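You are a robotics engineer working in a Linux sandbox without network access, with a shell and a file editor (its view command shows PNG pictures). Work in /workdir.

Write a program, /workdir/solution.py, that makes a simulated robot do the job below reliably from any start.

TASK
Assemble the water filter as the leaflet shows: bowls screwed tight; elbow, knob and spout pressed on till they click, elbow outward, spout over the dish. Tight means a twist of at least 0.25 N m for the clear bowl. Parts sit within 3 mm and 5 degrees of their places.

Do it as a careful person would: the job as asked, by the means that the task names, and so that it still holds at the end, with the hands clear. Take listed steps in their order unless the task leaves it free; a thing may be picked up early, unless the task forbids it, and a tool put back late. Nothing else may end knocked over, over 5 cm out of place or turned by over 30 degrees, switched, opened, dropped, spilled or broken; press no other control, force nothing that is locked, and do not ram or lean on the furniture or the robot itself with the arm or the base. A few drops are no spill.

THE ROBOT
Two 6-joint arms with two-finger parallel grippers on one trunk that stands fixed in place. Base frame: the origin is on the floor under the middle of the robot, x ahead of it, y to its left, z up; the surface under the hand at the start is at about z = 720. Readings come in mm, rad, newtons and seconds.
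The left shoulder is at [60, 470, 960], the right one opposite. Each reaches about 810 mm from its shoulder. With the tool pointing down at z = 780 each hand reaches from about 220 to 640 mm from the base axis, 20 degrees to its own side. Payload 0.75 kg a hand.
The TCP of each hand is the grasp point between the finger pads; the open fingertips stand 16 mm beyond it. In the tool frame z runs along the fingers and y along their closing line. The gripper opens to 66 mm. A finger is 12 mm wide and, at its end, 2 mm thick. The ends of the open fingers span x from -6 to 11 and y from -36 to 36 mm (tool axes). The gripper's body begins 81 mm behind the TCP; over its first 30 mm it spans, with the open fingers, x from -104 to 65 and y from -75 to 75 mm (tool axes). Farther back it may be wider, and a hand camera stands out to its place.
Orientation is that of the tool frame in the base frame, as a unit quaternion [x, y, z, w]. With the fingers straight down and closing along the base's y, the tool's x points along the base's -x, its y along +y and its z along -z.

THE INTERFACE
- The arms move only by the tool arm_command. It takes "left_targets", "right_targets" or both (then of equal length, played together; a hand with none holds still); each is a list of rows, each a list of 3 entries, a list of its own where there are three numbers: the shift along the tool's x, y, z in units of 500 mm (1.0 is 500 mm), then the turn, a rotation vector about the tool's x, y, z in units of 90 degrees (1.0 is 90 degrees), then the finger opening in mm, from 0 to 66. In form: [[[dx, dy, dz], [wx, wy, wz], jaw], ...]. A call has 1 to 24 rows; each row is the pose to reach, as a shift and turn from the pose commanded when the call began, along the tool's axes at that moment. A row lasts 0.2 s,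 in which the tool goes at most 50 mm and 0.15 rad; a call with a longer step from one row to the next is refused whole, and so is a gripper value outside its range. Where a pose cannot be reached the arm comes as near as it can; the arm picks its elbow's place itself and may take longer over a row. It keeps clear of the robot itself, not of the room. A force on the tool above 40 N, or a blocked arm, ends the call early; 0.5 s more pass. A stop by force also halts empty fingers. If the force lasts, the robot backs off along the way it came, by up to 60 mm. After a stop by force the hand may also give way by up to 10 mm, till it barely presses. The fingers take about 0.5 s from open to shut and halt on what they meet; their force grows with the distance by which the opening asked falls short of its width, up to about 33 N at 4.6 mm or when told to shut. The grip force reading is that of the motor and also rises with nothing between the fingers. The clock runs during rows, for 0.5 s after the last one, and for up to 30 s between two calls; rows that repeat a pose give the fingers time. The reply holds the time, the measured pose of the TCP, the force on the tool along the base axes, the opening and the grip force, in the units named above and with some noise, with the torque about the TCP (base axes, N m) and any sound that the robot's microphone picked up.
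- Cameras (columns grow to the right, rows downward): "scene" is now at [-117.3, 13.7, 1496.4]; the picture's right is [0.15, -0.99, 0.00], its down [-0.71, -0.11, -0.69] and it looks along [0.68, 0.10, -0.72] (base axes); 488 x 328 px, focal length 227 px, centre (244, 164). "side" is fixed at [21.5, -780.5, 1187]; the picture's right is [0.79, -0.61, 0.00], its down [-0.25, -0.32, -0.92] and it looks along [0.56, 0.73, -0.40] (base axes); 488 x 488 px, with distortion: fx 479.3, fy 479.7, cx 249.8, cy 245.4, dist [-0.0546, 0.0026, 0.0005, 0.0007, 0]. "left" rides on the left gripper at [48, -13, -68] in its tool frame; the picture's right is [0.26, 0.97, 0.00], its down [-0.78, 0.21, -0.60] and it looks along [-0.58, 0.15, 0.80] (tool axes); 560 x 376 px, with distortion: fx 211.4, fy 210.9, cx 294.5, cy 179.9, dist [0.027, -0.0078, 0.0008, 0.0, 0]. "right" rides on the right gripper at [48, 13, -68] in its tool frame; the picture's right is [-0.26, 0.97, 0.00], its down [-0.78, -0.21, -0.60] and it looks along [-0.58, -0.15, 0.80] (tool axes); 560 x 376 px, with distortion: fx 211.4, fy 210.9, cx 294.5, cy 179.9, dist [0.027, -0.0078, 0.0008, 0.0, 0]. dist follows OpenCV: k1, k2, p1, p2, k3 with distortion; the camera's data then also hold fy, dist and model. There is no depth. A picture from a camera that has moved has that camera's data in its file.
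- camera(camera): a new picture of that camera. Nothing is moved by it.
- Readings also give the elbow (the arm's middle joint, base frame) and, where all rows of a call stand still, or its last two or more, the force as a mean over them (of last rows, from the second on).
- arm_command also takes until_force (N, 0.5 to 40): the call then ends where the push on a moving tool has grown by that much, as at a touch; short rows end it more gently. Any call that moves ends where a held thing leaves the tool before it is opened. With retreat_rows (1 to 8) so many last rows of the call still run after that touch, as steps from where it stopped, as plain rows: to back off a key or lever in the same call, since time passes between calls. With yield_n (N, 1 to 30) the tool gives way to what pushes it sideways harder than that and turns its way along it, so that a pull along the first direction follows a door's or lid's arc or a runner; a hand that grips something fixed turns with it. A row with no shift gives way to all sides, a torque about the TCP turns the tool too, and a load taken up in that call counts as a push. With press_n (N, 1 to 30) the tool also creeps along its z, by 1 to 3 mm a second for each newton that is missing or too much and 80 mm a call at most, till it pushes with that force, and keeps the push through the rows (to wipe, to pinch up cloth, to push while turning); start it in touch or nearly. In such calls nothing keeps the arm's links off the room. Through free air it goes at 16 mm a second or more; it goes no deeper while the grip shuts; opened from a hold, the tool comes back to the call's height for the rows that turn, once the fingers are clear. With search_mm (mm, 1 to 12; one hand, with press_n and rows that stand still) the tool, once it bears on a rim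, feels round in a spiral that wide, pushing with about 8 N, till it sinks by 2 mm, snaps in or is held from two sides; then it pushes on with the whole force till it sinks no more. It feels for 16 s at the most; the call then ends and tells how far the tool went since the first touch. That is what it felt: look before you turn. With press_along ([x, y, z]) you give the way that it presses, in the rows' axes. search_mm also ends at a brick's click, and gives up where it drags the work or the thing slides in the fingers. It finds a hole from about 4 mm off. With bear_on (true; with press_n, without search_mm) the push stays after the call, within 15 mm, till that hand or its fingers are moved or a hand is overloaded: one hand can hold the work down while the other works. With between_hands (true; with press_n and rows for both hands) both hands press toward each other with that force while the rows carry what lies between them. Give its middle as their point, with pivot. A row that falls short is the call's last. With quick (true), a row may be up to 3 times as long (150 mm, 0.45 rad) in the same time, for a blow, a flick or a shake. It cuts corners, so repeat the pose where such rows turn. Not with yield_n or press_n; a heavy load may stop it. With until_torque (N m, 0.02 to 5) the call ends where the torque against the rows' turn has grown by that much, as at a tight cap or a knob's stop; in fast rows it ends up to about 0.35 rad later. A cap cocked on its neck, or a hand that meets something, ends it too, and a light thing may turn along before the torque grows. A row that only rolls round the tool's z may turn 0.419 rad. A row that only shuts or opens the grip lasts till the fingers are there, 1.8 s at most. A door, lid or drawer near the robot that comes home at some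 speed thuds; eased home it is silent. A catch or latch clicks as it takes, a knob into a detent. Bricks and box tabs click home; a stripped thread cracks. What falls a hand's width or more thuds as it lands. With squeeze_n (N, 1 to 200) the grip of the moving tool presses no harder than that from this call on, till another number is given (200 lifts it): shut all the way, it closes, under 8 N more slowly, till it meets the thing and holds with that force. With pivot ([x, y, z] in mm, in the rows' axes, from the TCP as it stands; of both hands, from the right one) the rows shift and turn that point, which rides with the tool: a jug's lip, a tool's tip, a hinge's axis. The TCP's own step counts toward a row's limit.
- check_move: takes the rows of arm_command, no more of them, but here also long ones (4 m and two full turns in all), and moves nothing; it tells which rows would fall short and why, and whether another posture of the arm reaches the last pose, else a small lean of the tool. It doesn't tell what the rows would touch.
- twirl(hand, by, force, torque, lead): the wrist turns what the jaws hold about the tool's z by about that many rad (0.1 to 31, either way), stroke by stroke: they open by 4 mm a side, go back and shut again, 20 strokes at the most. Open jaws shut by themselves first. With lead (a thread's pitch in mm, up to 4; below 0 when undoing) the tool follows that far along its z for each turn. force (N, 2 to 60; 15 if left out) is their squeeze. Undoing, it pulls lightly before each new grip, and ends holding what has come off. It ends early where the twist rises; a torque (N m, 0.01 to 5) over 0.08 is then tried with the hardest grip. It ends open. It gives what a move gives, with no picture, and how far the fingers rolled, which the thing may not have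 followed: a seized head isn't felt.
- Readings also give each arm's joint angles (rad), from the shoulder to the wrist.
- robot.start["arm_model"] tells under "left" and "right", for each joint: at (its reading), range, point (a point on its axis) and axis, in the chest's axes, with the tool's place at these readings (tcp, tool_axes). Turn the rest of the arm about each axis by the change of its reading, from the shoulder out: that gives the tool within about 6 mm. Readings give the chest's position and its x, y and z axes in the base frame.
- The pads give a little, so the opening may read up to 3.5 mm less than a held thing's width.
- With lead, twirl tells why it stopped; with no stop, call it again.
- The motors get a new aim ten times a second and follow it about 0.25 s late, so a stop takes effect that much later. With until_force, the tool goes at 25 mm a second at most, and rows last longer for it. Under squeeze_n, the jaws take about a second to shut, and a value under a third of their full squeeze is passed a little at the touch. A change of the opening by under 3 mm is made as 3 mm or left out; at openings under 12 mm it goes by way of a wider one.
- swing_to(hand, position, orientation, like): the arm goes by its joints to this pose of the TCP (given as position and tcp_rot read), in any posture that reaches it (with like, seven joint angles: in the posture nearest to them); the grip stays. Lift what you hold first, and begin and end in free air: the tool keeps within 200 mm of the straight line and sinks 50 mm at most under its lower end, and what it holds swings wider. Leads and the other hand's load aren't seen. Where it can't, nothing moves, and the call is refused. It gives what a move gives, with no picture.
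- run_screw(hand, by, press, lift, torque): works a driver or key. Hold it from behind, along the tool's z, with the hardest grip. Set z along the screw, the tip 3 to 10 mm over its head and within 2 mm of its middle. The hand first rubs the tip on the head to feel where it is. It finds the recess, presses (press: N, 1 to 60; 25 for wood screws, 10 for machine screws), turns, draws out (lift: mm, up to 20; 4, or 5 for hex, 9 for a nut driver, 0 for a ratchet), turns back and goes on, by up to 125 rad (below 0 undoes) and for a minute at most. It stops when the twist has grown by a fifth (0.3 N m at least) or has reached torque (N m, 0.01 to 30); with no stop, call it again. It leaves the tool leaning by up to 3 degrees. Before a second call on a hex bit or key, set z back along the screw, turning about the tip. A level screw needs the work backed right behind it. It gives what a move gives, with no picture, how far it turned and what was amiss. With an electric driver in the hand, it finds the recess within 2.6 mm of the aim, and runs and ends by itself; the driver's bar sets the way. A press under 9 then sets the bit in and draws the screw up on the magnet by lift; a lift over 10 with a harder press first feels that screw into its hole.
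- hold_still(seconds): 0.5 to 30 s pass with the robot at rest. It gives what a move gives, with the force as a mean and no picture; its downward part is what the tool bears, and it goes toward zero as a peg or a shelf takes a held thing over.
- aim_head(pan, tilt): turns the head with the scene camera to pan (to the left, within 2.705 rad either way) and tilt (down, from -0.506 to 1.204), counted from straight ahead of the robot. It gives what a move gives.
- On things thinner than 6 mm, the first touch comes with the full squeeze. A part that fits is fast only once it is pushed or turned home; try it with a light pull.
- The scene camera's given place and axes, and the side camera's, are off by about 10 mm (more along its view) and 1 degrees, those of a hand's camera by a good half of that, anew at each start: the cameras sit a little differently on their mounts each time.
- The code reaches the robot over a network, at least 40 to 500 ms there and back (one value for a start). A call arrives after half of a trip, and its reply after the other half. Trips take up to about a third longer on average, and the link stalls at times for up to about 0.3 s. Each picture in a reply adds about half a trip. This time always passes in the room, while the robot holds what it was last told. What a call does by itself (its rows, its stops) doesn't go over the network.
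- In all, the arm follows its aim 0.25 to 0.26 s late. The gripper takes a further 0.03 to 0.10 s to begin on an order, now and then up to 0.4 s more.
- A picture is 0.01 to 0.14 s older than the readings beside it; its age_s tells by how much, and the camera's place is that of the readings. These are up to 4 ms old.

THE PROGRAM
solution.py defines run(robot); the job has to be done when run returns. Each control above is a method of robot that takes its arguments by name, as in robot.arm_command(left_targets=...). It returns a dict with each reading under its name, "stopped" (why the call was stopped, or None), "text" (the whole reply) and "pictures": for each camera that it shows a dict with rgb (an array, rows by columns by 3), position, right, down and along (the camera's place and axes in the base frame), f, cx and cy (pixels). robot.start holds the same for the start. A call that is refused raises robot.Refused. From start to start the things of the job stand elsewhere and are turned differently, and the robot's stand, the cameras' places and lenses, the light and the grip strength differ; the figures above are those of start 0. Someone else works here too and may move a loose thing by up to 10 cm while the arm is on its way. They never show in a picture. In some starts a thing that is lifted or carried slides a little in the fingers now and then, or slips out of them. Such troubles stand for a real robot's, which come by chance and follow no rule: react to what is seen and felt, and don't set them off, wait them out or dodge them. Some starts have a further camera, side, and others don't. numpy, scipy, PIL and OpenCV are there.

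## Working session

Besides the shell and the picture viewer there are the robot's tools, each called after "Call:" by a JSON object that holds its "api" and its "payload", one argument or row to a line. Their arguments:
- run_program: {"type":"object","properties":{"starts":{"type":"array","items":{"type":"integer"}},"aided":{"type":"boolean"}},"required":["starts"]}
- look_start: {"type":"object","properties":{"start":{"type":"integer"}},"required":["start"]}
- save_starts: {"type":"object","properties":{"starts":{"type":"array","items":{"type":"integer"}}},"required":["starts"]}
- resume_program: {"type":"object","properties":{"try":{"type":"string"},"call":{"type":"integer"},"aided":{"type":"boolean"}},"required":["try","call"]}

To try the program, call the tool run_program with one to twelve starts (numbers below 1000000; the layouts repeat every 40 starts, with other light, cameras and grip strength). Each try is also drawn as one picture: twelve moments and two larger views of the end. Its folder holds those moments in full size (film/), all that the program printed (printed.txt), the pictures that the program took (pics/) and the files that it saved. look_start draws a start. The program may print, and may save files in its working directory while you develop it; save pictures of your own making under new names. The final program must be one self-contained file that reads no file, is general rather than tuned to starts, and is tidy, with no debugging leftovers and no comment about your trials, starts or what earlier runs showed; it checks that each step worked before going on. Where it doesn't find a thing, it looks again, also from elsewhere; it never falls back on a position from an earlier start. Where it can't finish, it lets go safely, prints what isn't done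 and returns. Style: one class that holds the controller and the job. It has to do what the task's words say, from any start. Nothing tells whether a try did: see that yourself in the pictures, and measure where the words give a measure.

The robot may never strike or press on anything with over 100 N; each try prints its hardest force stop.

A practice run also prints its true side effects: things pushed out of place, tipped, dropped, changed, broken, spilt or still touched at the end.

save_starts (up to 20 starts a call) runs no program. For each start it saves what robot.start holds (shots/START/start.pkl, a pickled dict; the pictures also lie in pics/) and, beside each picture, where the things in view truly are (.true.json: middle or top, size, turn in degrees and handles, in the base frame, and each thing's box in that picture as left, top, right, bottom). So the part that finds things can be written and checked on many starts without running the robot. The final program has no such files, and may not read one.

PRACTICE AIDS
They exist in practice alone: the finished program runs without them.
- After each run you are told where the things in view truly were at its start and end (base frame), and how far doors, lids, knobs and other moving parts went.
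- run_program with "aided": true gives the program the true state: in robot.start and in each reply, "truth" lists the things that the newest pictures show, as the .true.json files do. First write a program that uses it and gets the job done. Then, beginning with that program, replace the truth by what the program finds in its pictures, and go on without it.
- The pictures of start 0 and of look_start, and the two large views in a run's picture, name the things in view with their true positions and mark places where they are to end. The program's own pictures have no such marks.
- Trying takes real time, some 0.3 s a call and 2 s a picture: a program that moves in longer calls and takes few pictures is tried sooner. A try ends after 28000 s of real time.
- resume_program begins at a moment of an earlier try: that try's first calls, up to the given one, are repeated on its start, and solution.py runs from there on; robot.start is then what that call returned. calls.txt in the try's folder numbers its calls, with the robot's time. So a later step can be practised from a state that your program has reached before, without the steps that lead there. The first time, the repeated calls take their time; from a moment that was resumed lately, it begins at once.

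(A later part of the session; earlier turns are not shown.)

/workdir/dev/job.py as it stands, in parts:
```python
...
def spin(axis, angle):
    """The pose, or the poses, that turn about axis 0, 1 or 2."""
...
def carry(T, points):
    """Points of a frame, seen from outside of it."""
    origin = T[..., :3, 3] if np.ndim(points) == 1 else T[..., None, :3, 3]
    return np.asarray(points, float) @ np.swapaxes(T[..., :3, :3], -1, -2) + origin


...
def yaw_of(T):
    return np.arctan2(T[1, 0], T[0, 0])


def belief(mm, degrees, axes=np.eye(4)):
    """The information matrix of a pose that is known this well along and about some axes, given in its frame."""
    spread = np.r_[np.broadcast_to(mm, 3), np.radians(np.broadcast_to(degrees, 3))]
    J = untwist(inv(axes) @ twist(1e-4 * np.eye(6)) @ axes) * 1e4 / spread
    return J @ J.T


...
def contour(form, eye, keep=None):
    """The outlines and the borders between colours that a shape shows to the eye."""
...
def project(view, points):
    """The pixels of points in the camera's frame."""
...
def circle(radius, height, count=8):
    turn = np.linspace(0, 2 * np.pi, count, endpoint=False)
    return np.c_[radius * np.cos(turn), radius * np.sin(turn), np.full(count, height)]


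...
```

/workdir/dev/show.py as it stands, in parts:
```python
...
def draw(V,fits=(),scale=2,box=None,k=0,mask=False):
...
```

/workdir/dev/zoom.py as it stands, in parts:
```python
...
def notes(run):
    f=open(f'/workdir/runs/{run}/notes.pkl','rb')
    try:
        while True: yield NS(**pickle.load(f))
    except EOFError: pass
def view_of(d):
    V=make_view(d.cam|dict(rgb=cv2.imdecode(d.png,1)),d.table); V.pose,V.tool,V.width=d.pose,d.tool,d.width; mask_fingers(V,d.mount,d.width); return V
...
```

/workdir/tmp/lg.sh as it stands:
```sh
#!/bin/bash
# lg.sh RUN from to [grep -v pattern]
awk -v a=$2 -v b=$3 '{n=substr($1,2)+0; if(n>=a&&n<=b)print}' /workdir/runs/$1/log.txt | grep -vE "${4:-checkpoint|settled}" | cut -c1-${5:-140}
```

```bash
cd /workdir && for r in 131 136 137; do echo == $r; tmp/lg.sh 032_start$r 95 2000 'checkpoint|settled|found|push|gripped|close' 110 | tail -n +1 | sed 's/spout //' | head -48; done
```

```text
== 131
#106 held 0.67 38 [-0.14 0.82 -1.64 3.9 0.59 -0.34] [20.5]
#108 held 0.61 36 [0.08 -1.14 -0.55 -3.5 -0.35 0.03] [20.5]
#119 move right 2.08 2.08 38.50 54.00 20 True
#130 held 0.87 66 [0.19 -1.04 -0.42 -1.87 -0.47 0.40] [20.5]
#133 held 0.53 46 [0.82 1.29 -4.1 -1.92 -2.36 2.05] [20.5]
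#133 base 0.88 28 [-0.62 1.17 -0.04 0.03 -0.15 0.26]
#138 lowered [-1.19 -0.60 17.0 0.15 0.42 -0.26] [-6.3 -3.0 7.1] None
#139 lowered [2.04 -1.64 9.7 0.26 0.66 -0.23] [-1.70 0.00 0.20] stopped in row 6 (right hand): it sank a
#143 held 0.48 41 [0.07 1.20 -0.24 0.05 -0.12 0.10] [20.5]
#143 base 0.91 29 [0.20 0.87 -0.41 0.02 -0.09 -0.00]
#148 lowered [-1.54 -1.31 16.6 -0.18 0.38 -0.26] [-4.3 -2.70 6.9] None
#149 lowered [3.2 0.42 8.6 -1.23 1.36 0.36] [-2.70 -0.30 0.60] stopped in row 6 (right hand): it sank an
#153 held 0.51 43 [0.17 0.46 0.02 -0.10 -0.04 -0.09] [20.5]
#153 base 0.74 31 [-0.56 -0.59 -0.45 0.05 -0.08 -0.07]
#162 lowered [1.88 -1.17 14.2 -0.09 -0.70 0.41] [-5.9 -2.30 7.7] None
#163 lowered [2.82 0.56 9.1 -0.68 -0.20 0.32] [-2.50 0.50 -1.60] stopped in row 6 (right hand): it sank 
#165 trouble the does not go into its seat
#183 base 0.83 494 [0.87 -1.99 0.64 0.05 0.09 -0.25]
#192 move right 2.21 2.21 45.42 48.00 20 True
#203 held 0.75 47 [0.55 -0.01 0.06 -1.92 -1.65 1.32] [20.5]
#206 held 0.49 31 [-0.25 1.10 -0.10 1.60 0.82 -0.69] [20.5]
#206 base 1.00 37 [-0.29 0.04 0.13 0.20 0.08 -0.01]
#213 lowered [0.25 0.27 13.0 -0.99 -0.14 0.36] [-5.6 -2.50 7.5] None
#214 lowered [0.61 2.69 0.31 -1.54 0.57 -0.80] [0.00 0.00 -0.70] stopped in row 6 (right hand): it sank 
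#218 base 0.96 49 [-0.61 0.23 0.45 0.01 0.01 -0.00]
#218 inspect 0.73 61 [-0.03 0.40 -1.26 -0.18 -0.03 -64.3]
#225 base 0.98 499 [0.47 -0.27 0.16 0.08 0.12 -0.15]
#225 inspect 0.66 293 [-0.00 -0.10 -0.44 0.09 0.52 -62.3]
#225 turn right 0.48 [-62.6 0.00] 0.46 True
#234 held 0.60 72 [-4.1 0.15 1.02 -0.01 2.28 -0.71] [8.6]
#234 base 0.97 73 [0.03 0.12 -0.04 -0.03 0.00 0.01]
#237 lowered [-3.5 2.85 1.53 0.35 0.77 0.27] [-3.0 -2.40 10.0]
#244 base 1.00 54 [-0.17 -0.22 0.12 -0.00 0.00 -0.00]
#244 inspect 0.62 82 [0.01 -0.20 -0.37 0.75 0.09 9.2]
#251 base 0.96 358 [-0.01 0.13 0.06 0.06 0.09 -0.03]
#251 inspect 0.70 335 [-0.42 -0.71 -2.75 0.52 -0.19 6.0]
#251 truth base [474.0, -99.0] -90.0 spout[13, -147, 107] y-91 t0
== 136
#105 held 0.58 45 [-0.45 2.83 2.19 0.97 0.44 -0.49] [20.5]
#108 held 0.83 63 [0.04 1.25 0.05 0.80 -0.34 0.38] [20.7]
#108 base 0.61 28 [0.23 0.05 -0.01 0.03 -0.00 0.18]
#114 lowered [-0.12 -1.43 14.6 -0.21 -0.15 0.13] [-5.8 -5.3 6.6] None
#115 lowered [3.9 1.25 1.13 -1.70 0.82 -0.23] [-0.40 -0.30 1.00] stopped in row 6 (right hand): it sank 
#119 base 0.33 24 [-3.1 -1.86 -0.92 0.10 -0.03 -0.40]
#119 trouble the base is not where it was
#130 base 0.93 590 [-0.98 -1.18 0.39 -0.04 -0.08 -0.37]
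#131 base 1.00 211 [-0.12 0.00 0.15 -0.05 -0.04 0.01]
#131 inspect 0.00 0 [0.00 0.00 0.00 0.00 -0.00 -69.5]
#140 base 0.98 278 [-0.17 -0.31 0.37 -0.00 0.11 -0.04]
#140 inspect 0.66 304 [-0.21 -0.41 -0.39 0.31 -0.79 -39.8]
#140 turn right 0.35 [-40.0 0.00] 9.30 True
#150 held 0.65 74 [-2.64 -2.88 0.65 -1.26 0.13 -0.45] [8.6]
#150 base 0.97 83 [-0.04 -0.03 0.38 0.08 0.02 0.05]
#155 lowered [-5.3 0.11 0.69 0.04 1.01 0.23] [2.30 4.1 2.90]
#163 base 0.83 58 [0.37 -0.00 0.37 -0.00 -0.00 0.00]
#163 inspect 0.49 26 [0.05 0.15 0.41 -0.12 -0.08 -11.4]
#170 base 0.96 312 [-0.39 0.12 0.35 0.06 0.08 -0.06]
#170 inspect 0.68 318 [-0.15 -0.34 -3.4 0.85 -0.20 8.7]
#170 truth base [424.0, 50.0] -90.0 spout[13, -147, 107] y-91 t0
== 137
#103 held 0.78 69 [-0.34 -0.07 2.04 1.89 0.44 -0.53] [20.5]
#106 held 0.57 52 [0.51 0.46 -0.01 1.49 -1.85 1.95] [20.8]
#106 base 0.48 29 [0.07 0.38 -0.47 0.12 -0.06 0.12]
#106 trouble the base is not where it was
#126 base 0.88 456 [-0.01 0.09 0.23 -0.03 -0.08 0.01]
#139 move right 3.31 3.31 38.01 54.00 20 True
#151 held 0.57 28 [0.13 1.19 -0.14 1.37 -0.38 0.36] [20.5]
#154 held 0.50 25 [0.22 -0.72 0.01 -1.98 -0.91 0.91] [20.5]
#154 base 0.95 41 [0.41 -0.03 -0.03 0.01 -0.01 -0.25]
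#160 lowered [-0.33 -0.37 7.3 -0.65 0.55 -0.49] [-3.1 -3.5 5.6] None
#161 lowered [-0.41 -0.51 2.49 -1.21 0.61 -0.45] [-1.70 -1.80 1.90] stopped in row 6 (right hand): it sa
#165 base 0.97 70 [-0.33 -0.65 0.18 0.03 -0.01 0.02]
#165 inspect 0.52 36 [-0.02 -0.10 -0.14 -0.09 -0.34 -67.3]
#173 base 0.91 193 [0.04 0.02 0.19 -0.06 0.02 0.16]
#173 inspect 0.67 339 [-0.06 -0.82 1.18 1.27 0.97 -66.6]
#173 turn right 0.51 [-66.9 0.00] 1.52 True
#182 held 0.50 57 [-2.53 -1.29 -0.39 -0.64 1.40 -0.44] [8.6]
#182 base 1.00 25 [-0.20 -0.00 0.06 -0.00 -0.01 0.06]
#186 lowered [-4.2 1.26 2.69 0.28 0.70 0.47] [-3.0 -2.30 8.3]
#193 base 1.00 54 [0.03 0.63 0.37 -0.03 -0.01 0.01]
#193 inspect 0.61 74 [0.05 -0.19 -0.60 0.94 0.22 9.0]
#199 base 0.99 170 [0.35 -0.25 0.19 -0.05 0.04 -0.10]
#199 inspect 0.71 330 [-0.43 -0.49 -2.86 0.46 -0.76 2.13]
#199 truth base [425.0, 2.0] -90.0 spout[14, -148, 107] y-91 t0
```

```bash
cd /workdir && ls runs/032_start136/ov | tail -22 | tr '\n' ' '; python3 - <<'E'
import cv2,numpy as np
F=['032_start136/ov/0108_base','032_start136/ov/0119_base','032_start137/ov/0106_base','032_start136/ov/0150_held','032_start136/ov/0170_inspect','032_start131/ov/0251_inspect']
I=[cv2.resize(cv2.imread(f'/workdir/runs/{f}.jpg'),None,fx=0.6,fy=0.6,interpolation=cv2.INTER_AREA) for f in F]
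cv2.imwrite('/workdir/tmp/s.png',np.vstack([np.hstack(I[i:i+2]) for i in (0,2,4)]))
E
```

```text
0096_close.jpg 0098_close.jpg 0105_held.jpg 0108_base.jpg 0108_held.jpg 0119_base.jpg 0130_base.jpg 0131_base.jpg 0131_inspect.jpg 0140_base.jpg 0140_inspect.jpg 0142_close.jpg 0144_close.jpg 0150_base.jpg 0150_held.jpg 0163_base.jpg 0163_inspect.jpg 0170_base.jpg 0170_inspect.jpg 
```

View /workdir/tmp/s.png

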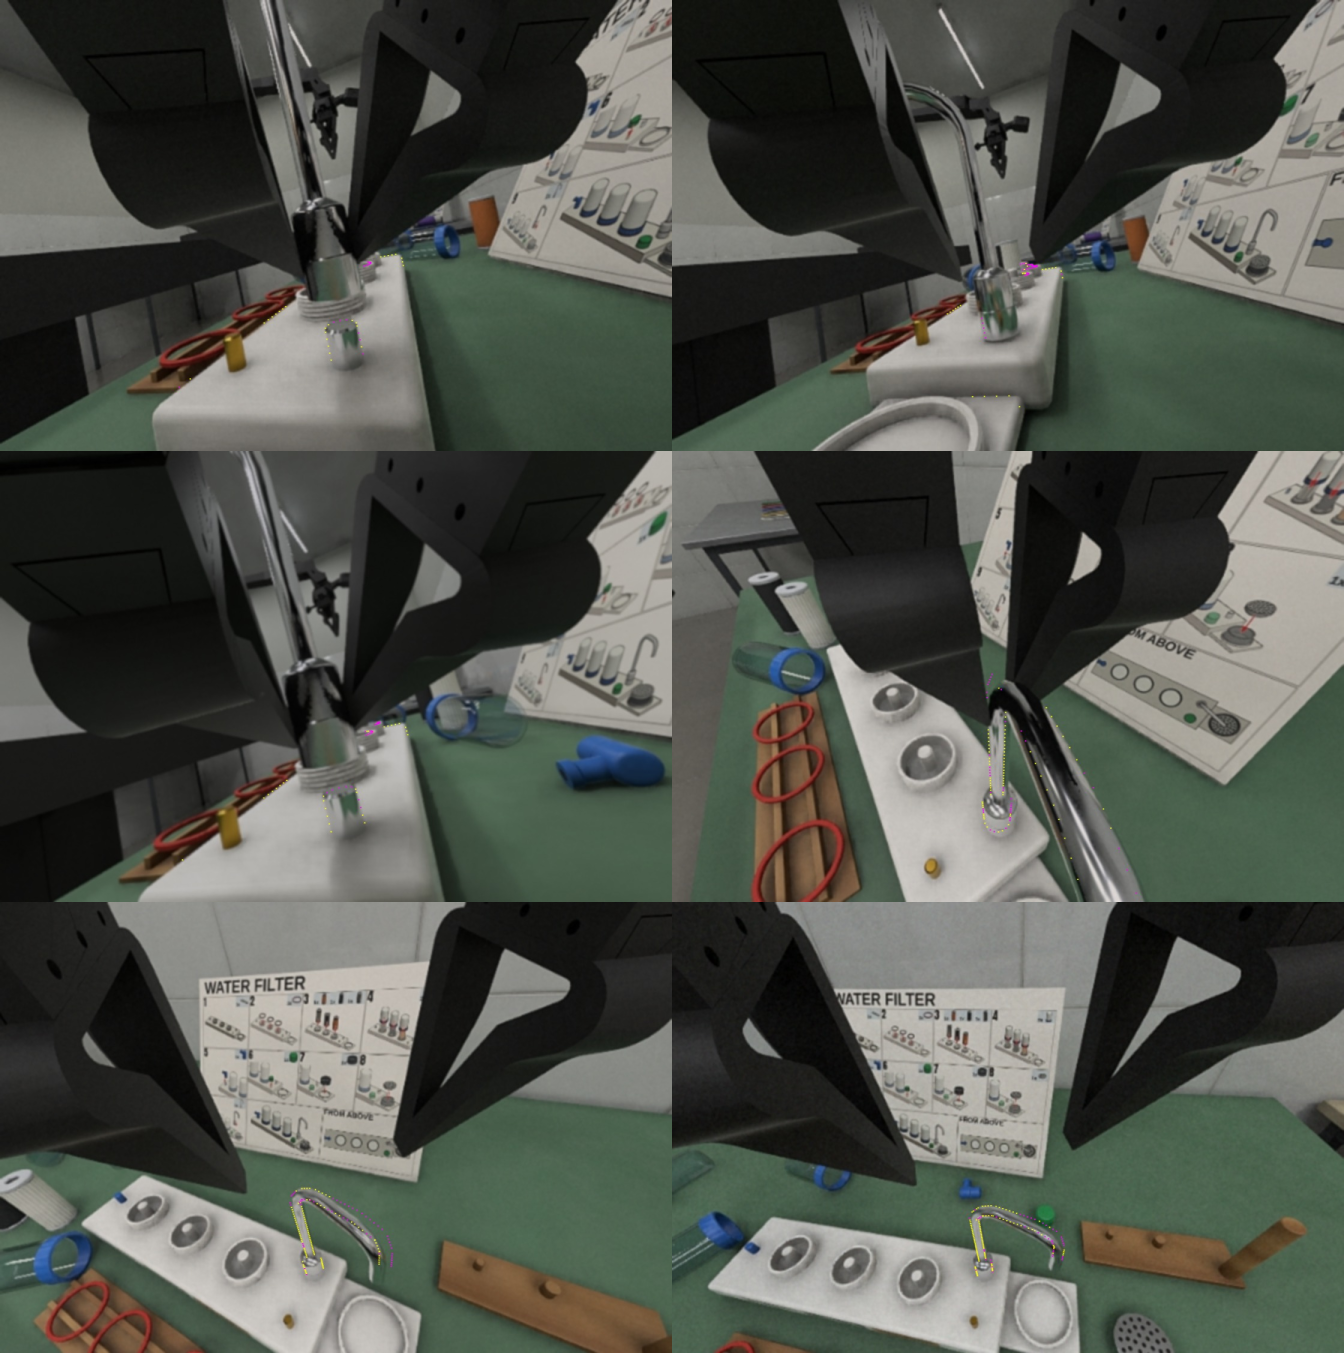

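```bash
cd /workdir && cat > tmp/sp2.py <<'E'
import sys; sys.path.insert(0,'/workdir/dev')
from zoom import *
I=[]
for r in (131,132,133,134,136,137):
    D=[d for d in notes(f'032_start{r}') if d.words[0]=='inspect']; d=D[-1]; V=view_of(d); tr=[t for t in d.truth if 'spout' in t['name']]
    T=d.base@STEPS[-1][1]@spin(2,np.radians(tr[0]['yaw']+90 if tr else 0))
    c=project(V,carry(inv(V.pose)@T,[35,0,110])); im=cv2.imdecode(d.png,1); k=4
    M=np.float32([[-k,0,230+c[0]*k],[0,-k,230+c[1]*k]]); im=cv2.warpAffine(im,M,(460,460),flags=cv2.INTER_CUBIC)[...,::-1].copy()
    L=contour(KINDS['spout'].form,(inv(T)@V.pose)[:3,3])
    for p in project(V,carry(inv(V.pose)@T,L.points)): cv2.circle(im,tuple((M@np.r_[p,1]).round().astype(int)),1,(0,255,255),-1)
    I.append(im)
cv2.imwrite('tmp/s.png',np.vstack([np.hstack(I[:3]),np.hstack(I[3:])]))
E
python3 tmp/sp2.py
```

```text
(no output)
```

View /workdir/tmp/s.png

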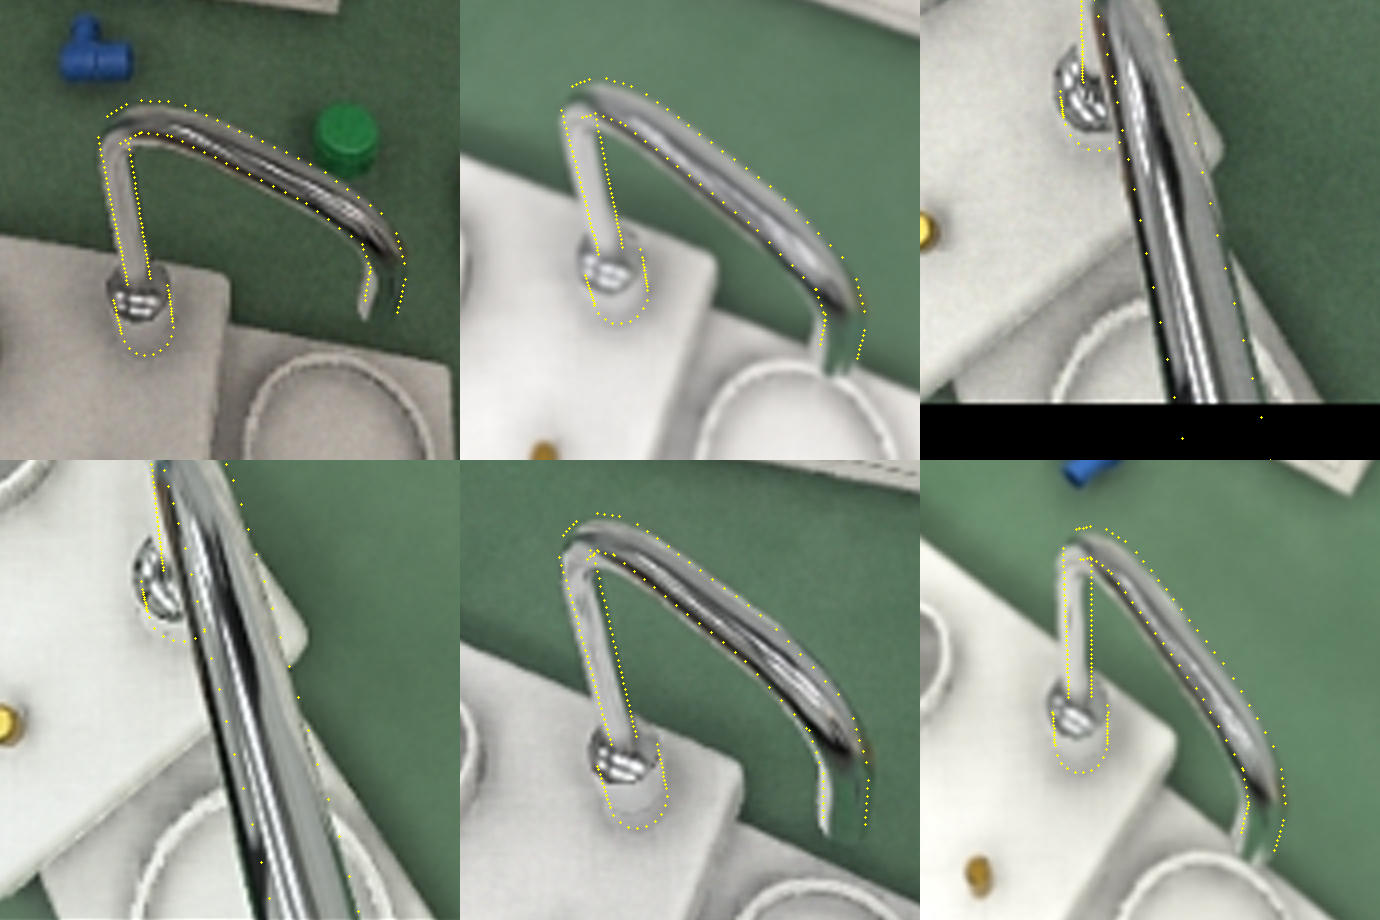

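```bash
cd /workdir && for r in 132 133 134; do echo == $r; grep -A22 ' turn ' runs/032_start$r/log.txt | grep -v 'checkpoint\|base 0\|base 1' | cut -c1-100; done; grep -h ' push ' runs/032_start13[167]/log.txt | cut -c1-80; grep -h 'close spout' runs/032_start13[167]/log.txt | cut -c1-80
```

```text
== 132
#122 turn right 0.63 [-86.7 0.00] 0.77 True
#124 close spout 0.68 70 [-0.10 0.00 0.07 -0.33 -0.07 0.45]
#126 close spout 0.73 86 [0.05 -0.12 0.02 -0.25 0.07 0.97]
#128 settled 1 [-0.49 0.07 -0.17 -0.15 -0.01 0.17]
#129 gripped [8.4] [33.2]
#131 held spout 0.58 64 [2.56 -1.17 2.67 -0.54 -1.09 -0.86] [8.4]
#133 settled 2 [0.61 0.25 -0.57 0.37 -0.11 -0.15]
#134 lowered spout [-0.97 0.83 2.56 0.30 0.24 0.27] [1.20 -0.50 6.3]
#135 push 10 [0.80 -0.60 9.0] [455.0 -161.9 883.9] False None
#136 push 18 [-2.60 -3.1 17.5] [454.5 -162.7 882.4] False None
#137 push 24 [0.90 -1.20 19.1] [453.7 -163.3 874.2] True None
#142 inspect spout 0.53 31 [-0.01 0.06 0.20 -0.18 -0.10 -10.3]
#149 inspect spout 0.61 296 [-0.68 -0.48 -1.30 0.25 -1.26 1.45]
#149 truth base [425.0, -48.0] -90.0 spout[14, -148, 107] y-90 t0
== 133
#129 turn right 0.47 [-60.9 0.00] 1.24 True
#131 close spout 0.76 75 [-0.36 -0.56 0.13 0.12 -0.34 0.95]
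#133 close spout 0.69 82 [-0.13 -0.31 -0.05 -0.44 -0.09 -0.82]
#135 settled 1 [-0.04 0.44 -0.41 -0.11 -0.03 0.02]
#136 gripped [8.6] [32.7]
#138 held spout 0.53 60 [-0.45 1.51 -0.64 0.70 0.44 -0.69] [8.6]
#143 settled 5 [0.13 -0.75 -1.40 0.61 0.75 -0.13]
#144 lowered spout [-5.6 5.2 3.8 1.45 0.40 -0.02] [-0.40 0.70 11.6]
#145 push 10 [-0.80 0.00 12.8] [456.8 -104.6 888.4] False None
#146 push 18 [-5.6 -4.7 15.8] [455.8 -105.2 885.7] True None
#151 inspect spout 0.61 57 [0.18 0.11 -2.35 -0.33 0.73 -3.8]
#151 truth base [425.0, 2.0] -90.0 spout[12, -147, 107] y-93 t0
== 134
#123 turn right 0.37 [-45.0 0.00] 0.96 True
#125 close spout 0.67 64 [-0.40 0.24 0.12 -0.18 -0.48 -0.71]
#127 close spout 0.68 78 [0.12 0.08 -0.26 -0.22 0.07 -0.53]
#129 settled 1 [-0.13 0.43 -0.08 0.17 -0.15 0.02]
#130 gripped [8.5] [32.7]
#132 held spout 0.59 69 [0.46 -1.33 1.55 -0.64 0.04 0.08] [8.5]
#137 settled 5 [0.93 -0.53 0.91 0.18 0.02 -0.02]
#138 lowered spout [-3.1 0.42 1.76 0.30 0.52 0.03] [-0.40 0.70 6.2]
#139 push 10 [-2.10 -0.80 9.3] [444.9 -111.1 883.9] False None
#140 push 18 [-1.90 0.20 17.4] [444.7 -111.8 882.3] False None
#141 push 24 [-1.80 -0.80 19.0] [443.6 -112.8 871.7] True None
#146 inspect spout 0.64 58 [0.16 -0.01 -1.50 -0.03 0.89 -1.88]
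#146 truth base [425.0, 1.0] -90.0 spout[13, -147, 107] y-91 t0
#238 push 10 [0.40 -0.30 12.7] [500.7 -207.1 882.8] False None
#239 push 18 [-5.8 -3.0 14.8] [499.7 -208.8 880.8] True None
#156 push 10 [2.60 4.2 11.4] [444.9 -63.0 880.6] False None
#157 push 18 [-0.50 1.60 17.1] [444.4 -63.6 880.1] False None
#158 push 24 [1.90 3.2 18.2] [443.3 -65.4 870.6] True None
#187 push 10 [-3.2 -3.5 10.8] [453.6 -108.1 886.1] False None
#188 push 18 [-2.80 -3.2 20.0] [452.6 -109.1 883.2] True None
#95 close spout 0.58 37 [2.39 -0.15 1.14 0.01 -1.59 -0.04]
#97 close spout 0.68 42 [0.23 -0.18 0.04 0.08 0.12 0.00]
#122 close spout 0.61 73 [-9.0 -0.48 4.0 0.57 1.59 -0.16]
#124 close spout 0.68 80 [1.11 -0.44 0.16 0.30 -0.43 0.03]
#195 close spout 0.90 71 [1.17 -0.89 1.08 0.56 -0.57 -0.08]
#197 close spout 0.85 63 [-0.51 -0.19 -1.03 0.73 0.64 -0.04]
#227 close spout 0.66 86 [-0.12 -0.46 0.04 0.25 -0.11 2.93]
#229 close spout 0.76 99 [-0.16 -0.76 0.02 -0.39 -0.05 -0.47]
#96 close spout 0.78 82 [-1.84 -1.34 0.82 1.27 0.44 -0.08]
#98 close spout 0.62 69 [-0.46 -0.50 -0.10 0.21 0.08 0.02]
#142 close spout 0.69 90 [-0.14 -0.25 0.09 -0.36 -0.08 -0.25]
#144 close spout 0.72 94 [0.17 -0.62 -0.05 -0.45 0.20 -0.77]
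#95 close spout 0.70 88 [-1.52 -0.83 1.16 0.80 0.01 -0.02]
#97 close spout 0.76 93 [0.65 -0.29 -0.10 0.04 -0.53 0.09]
#142 close spout 0.71 44 [0.02 -0.50 0.30 0.19 0.52 -0.02]
#144 close spout 0.74 46 [0.68 -0.09 -0.79 0.28 -0.90 0.03]
#175 close spout 0.73 82 [-0.21 -0.28 0.16 -0.08 -0.25 -0.32]
#177 close spout 0.65 80 [-0.31 -0.16 0.21 -0.21 -0.31 -0.37]
```

```bash
cd /workdir && for r in 41 42 45 46 47 48; do echo -n "$r: "; grep -h ' push \| lowered [ek]' runs/031_start$r/log.txt | tr -d '[]' | awk '{if($2=="lowered") printf "| %s h%s ",substr($3,1,1),$6; else printf "%s@%s%s ",$6,$9,($10=="True"?"*":"")}'; echo; done; grep -h "^#13[5-8] " runs/032_start132/calls_dev.txt | sed 's/left_[a-z_ ]*: [^|]*|//g' | cut -c1-520
```

```text
41: | e h11.5 | e h0.07 12.7@780.5 17.3@780.4 22.8@779.6* | k h7.7 | k h-1.03 6.9@765.7 17.1@764.6* 
42: | e h13.7 | e h0.31 7.8@777.2 21.6@776.8 24.0@775.6* | k h12.4 | k h-0.10 5.7@767.6 16.0@766.6* 
45: | e h14.7 | e h0.97 11.7@778.4 19.7@777.2* | k h7.5 | k h0.03 8.0@766.9 21.0@765.6* 
46: 
47: | e h12.0 | e h0.10 8.2@780.6 20.8@779.6* | k h4.8 11.0@769.1 20.4@768.9 23.9@767.9* 9.9@799.0 14.2@792.3 25.5@790.9 29.5@789.9 35.7@789.7 39.4@789.6 
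48: | e h11.2 | e h-0.71 12.4@782.6 16.8@781.6* | k h11.3 | k h-0.84 11.0@767.8 18.3@766.6* 
#135 arm_command {'right_targets': 5} :: clock: 251.2 |          right_position: [451.2, -161.8, 886.5] | right_tcp_rot: [-0.588, 0.809, 0.024, 0.006] | right_wrist_force: [0.8, -0.6, 9.0] | right_mean force: [0.71, -0.74, 8.34] | right_moment: [-0.06, 0.11, -0.04] | right_width: 8.6 | right_grasp_force: 32.6 | right_joint angles: [0.648, 0.565, 0.0, 1.33, 0.049, 1.234, -0.627] | right_elbow: [227.9, -343.0, 1182.0] | right joints allow a turn about the tool's z of: [3.665, -2.443] | chest position: [-0.5, -0.0, 96
#136 arm_command {'right_targets': 5} :: clock: 253.1 |          right_position: [450.7, -162.6, 885.0] | right_tcp_rot: [-0.588, 0.808, 0.023, 0.004] | right_wrist_force: [-2.6, -3.1, 17.5] | right_mean force: [-2.48, -2.89, 17.19] | right_moment: [-0.04, 0.05, -0.03] | right_width: 8.6 | right_grasp_force: 33.0 | right_joint angles: [0.648, 0.567, 0.0, 1.33, 0.047, 1.237, -0.627] | right_elbow: [227.8, -341.9, 1180.8] | right joints allow a turn about the tool's z of: [3.665, -2.443] | chest position: [-0.5, 0.1,
#137 arm_command {'right_targets': 5} :: clock: 254.9 |          right_position: [449.9, -163.2, 876.8] | right_tcp_rot: [-0.589, 0.808, 0.022, -0.003] | right_wrist_force: [0.9, -1.2, 19.1] | right_mean force: [-0.32, -0.16, 18.62] | right_moment: [-0.07, 0.11, 0.0] | right_width: 8.4 | right_grasp_force: 33.0 | right_joint angles: [0.649, 0.583, 0.0, 1.332, 0.045, 1.232, -0.627] | right_elbow: [231.1, -340.0, 1177.9] | right joints allow a turn about the tool's z of: [3.665, -2.443] | chest position: [-0.6, 0.1, 
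#138 arm_command {'right_targets': 3} :: clock: 256.3 |         right_position: [449.6, -163.2, 876.9] | right_tcp_rot: [-0.589, 0.808, 0.022, -0.003] | right_wrist_force: [1.8, -0.5, -4.0] | right_moment: [0.15, -0.06, 0.03] | right_width: 8.4 | right_grasp_force: 33.0 | right_joint angles: [0.649, 0.583, 0.0, 1.332, 0.047, 1.232, -0.627] | right_elbow: [231.1, -340.0, 1177.9] | right joints allow a turn about the tool's z of: [3.665, -2.443] | chest position: [-0.2, -0.0, 960.2] | chest axes: [[1.0, 0.0, -0.0001]
```

```bash
cd /workdir && cat > tmp/sp3.py <<'E'
import sys; sys.path.insert(0,'/workdir/dev')
from zoom import *
I=[]
for r in (131,132,133,134,136,137):
    D=[d for d in notes(f'032_start{r}')]; i=max(k for k,d in enumerate(D) if d.words[0]=='held'); o=f'{r}'
    for d in D[i-2:i+1]:
        tr=[t for t in d.truth if 'spout' in t['name']]
        o+=f" | {d.words[0]} est {np.degrees(yaw_of(d.fit))+108.86-90:.1f} true {tr[0]['yaw'] if tr else None} t{tr[0]['tilt'] if tr else None}"
    print(o); d=D[i]; V=view_of(d); res=fit([V],KINDS['spout'].form,d.fit,belief(0.01,0.01),(2,))
    I.append(draw(V,[res],2,(170,0,170,230))[::-1,::-1].copy())
cv2.imwrite('tmp/s.png',np.vstack([np.hstack(I[:3]),np.hstack(I[3:])])[...,::-1])
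E
python3 tmp/sp3.py
```

```text
131 | close est -149.9 true -151.0 t0 | close est -150.3 true -151.0 t0 | held est -91.1 true -92.0 t0
132 | close est 183.4 true -177.0 t0 | close est 184.4 true -177.0 t0 | held est -91.3 true -91.0 t1
133 | close est -150.1 true -151.0 t0 | close est -150.9 true -151.0 t0 | held est -91.0 true -93.0 t1
134 | close est -135.9 true -136.0 t0 | close est -136.5 true -136.0 t0 | held est -90.1 true -90.0 t1
136 | close est -130.8 true -132.0 t0 | close est -131.6 true -132.0 t0 | held est -91.0 true -91.0 t1
137 | close est -157.5 true -158.0 t0 | close est -157.9 true -158.0 t0 | held est -91.0 true -91.0 t1
```

View /workdir/tmp/s.png

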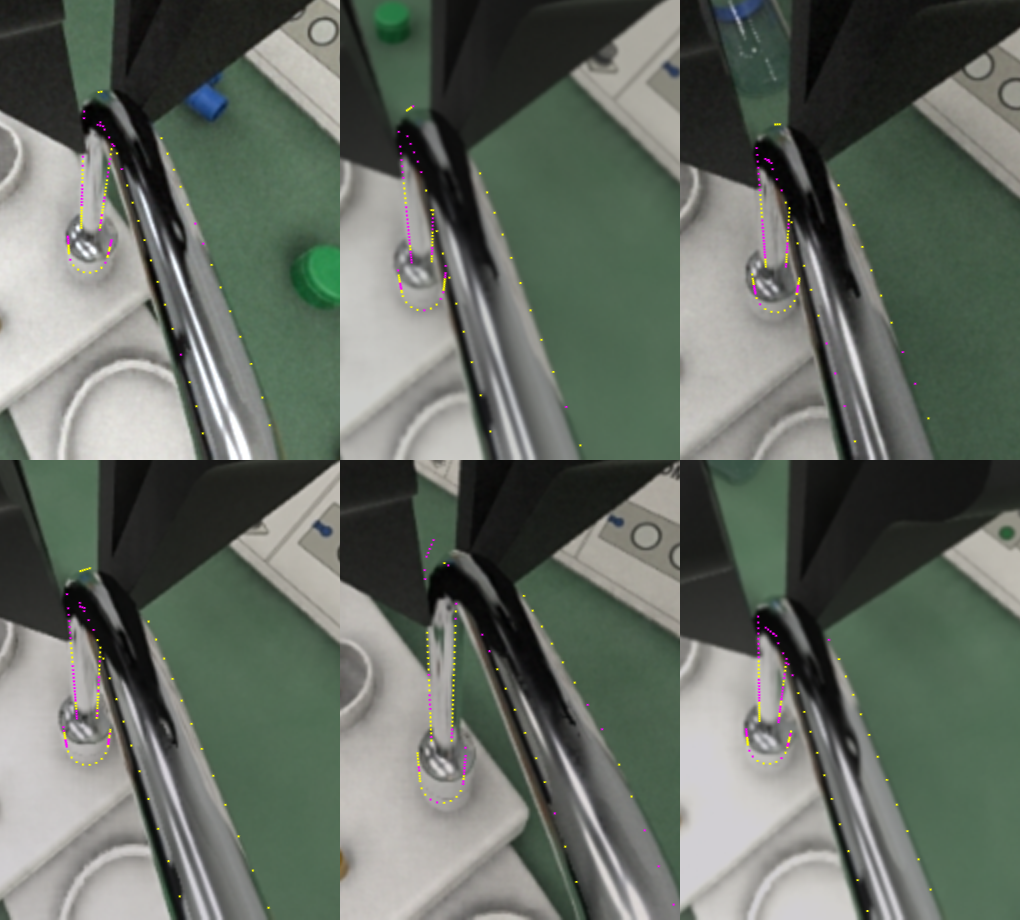

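```bash
cd /workdir && for r in 41 42 45 47 48; do echo "== $r"; awk '$2=="tighten"{if(!t){a0=$4; s=""} t=1; s=s" "int($3*100+0.5); a1=$4; next} t&&$2=="base"{printf "  %s: %s | roll %.1f | base dx %s %s yaw %s\n",$1,s,a1-a0,$5,$6,$10; t=0}' runs/031_start$r/log.txt; done; tmp/lg.sh 031_start41 430 470 | cut -c1-110
```

```text
== 41
  #327:  -7 17 12 17 20 25 34 31 29 30 33 43 | roll 3.4 | base dx [-0.89 0.37 yaw 0.05]
  #448:  0 16 37 56 | roll 0.5 | base dx [-0.36 -0.17 yaw -0.08]
  #613:  2 16 17 16 18 19 19 21 22 24 18 32 29 23 37 28 | roll 5.8 | base dx [0.54 -0.20 yaw -0.05]
  #627:  1 23 32 32 52 | roll 0.4 | base dx [-0.68 -0.03 yaw 0.18]
== 42
  #349:  2 10 14 19 21 19 23 21 31 24 34 26 34 30 23 37 | roll 4.7 | base dx [-1.45 0.74 yaw 0.31]
  #363:  2 15 32 44 | roll 0.6 | base dx [-0.00 -0.19 yaw -0.01]
  #470:  -3 10 19 17 18 22 17 27 33 34 44 | roll 3.6 | base dx [-0.58 -2.29 yaw -0.05]
  #586:  5 23 38 35 43 | roll 0.4 | base dx [-0.24 -0.13 yaw -0.08]
== 45
  #516:  10 13 9 24 10 25 21 23 28 28 24 26 25 28 26 22 | roll 5.3 | base dx [-0.43 -0.02 yaw -0.03]
  #540:  17 21 21 26 23 22 23 21 24 20 18 23 18 22 28 25 | roll 5.6 | base dx [0.11 -0.05 yaw 0.06]
  #588:  9 20 16 20 25 18 18 24 24 32 22 35 34 28 42 44 | roll 4.8 | base dx [-0.46 0.56 yaw -0.05]
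  #719:  0 18 15 19 22 26 23 28 24 29 29 31 39 32 29 36 | roll 5.0 | base dx [0.11 -0.37 yaw -0.01]
  #734:  0 20 39 58 | roll 0.4 | base dx [-0.21 -0.34 yaw 0.05]
  #854:  1 12 27 42 | roll 0.3 | base dx [0.05 -1.75 yaw -0.04]
== 47
  #365:  -3 27 27 24 33 35 39 30 39 35 48 | roll 1.9 | base dx [-0.30 0.02 yaw -0.09]
  #475:  7 13 11 14 16 18 18 25 25 31 28 37 26 48 | roll 4.5 | base dx [-0.33 0.49 yaw -0.07]
  #595:  1 11 33 52 | roll 0.4 | base dx [-0.15 -2.45 yaw -0.04]
== 48
  #375:  11 22 37 27 59 | roll 0.4 | base dx [-1.23 0.61 yaw -0.22]
  #528:  19 11 46 | roll 0.6 | base dx [-0.05 0.83 yaw 0.02]
  #695:  11 12 19 18 15 26 23 16 14 25 20 19 25 19 25 24 | roll 6.0 | base dx [0.11 -0.00 yaw -0.04]
  #723:  25 34 33 32 61 | roll 0.1 | base dx [0.85 -0.74 yaw -0.36]
#430 stroke 3.25 0.09 [2.10 -3.1 -0.10] [50.8] False
#433 base 1.00 70 [-0.06 0.27 -0.18 -0.11 -0.06 -0.02]
#439 stroke 3.42 -0.37 [-1.30 1.20 0.60] [50.5] True
#441 tighten 0.00 4.88
#442 tighten 0.16 4.88
#443 tighten 0.37 4.90
#444 tighten 0.56 5.35
#448 base 0.98 54 [-0.36 -0.17 0.57 0.01 -0.02 -0.08]
#448 inspect bowl 0.33 53 [-0.04 0.14 -1.15 0.67 -1.25 -0.02]
#448 truth base [419.0, 58.0] -89.0 bowl[-1, 134, 81] y57 t0 bowl[0, 47, 81] y174 t0
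#448 move bowl left 2.47 2.47 32.82 60.00 58 True
#450 close bowl 0.61 108 [2.81 -0.86 -0.30 0.54 0.10 0.03]
#452 close bowl 0.57 100 [0.51 -0.54 0.37 -0.81 -0.74 -0.04]
#456 gripped [56.1] [32.8]
#458 held bowl 0.24 21 [2.38 -0.27 1.25 -2.01 -0.47 0.02] [56.1]
#461 held bowl 0.44 36 [-2.68 -0.75 0.80 -5.3 -0.26 0.02] [56.1]
#461 base 0.00 0 [0.00 0.00 0.00 0.00 0.00 0.00]
#461 trouble the base is not where it was
```

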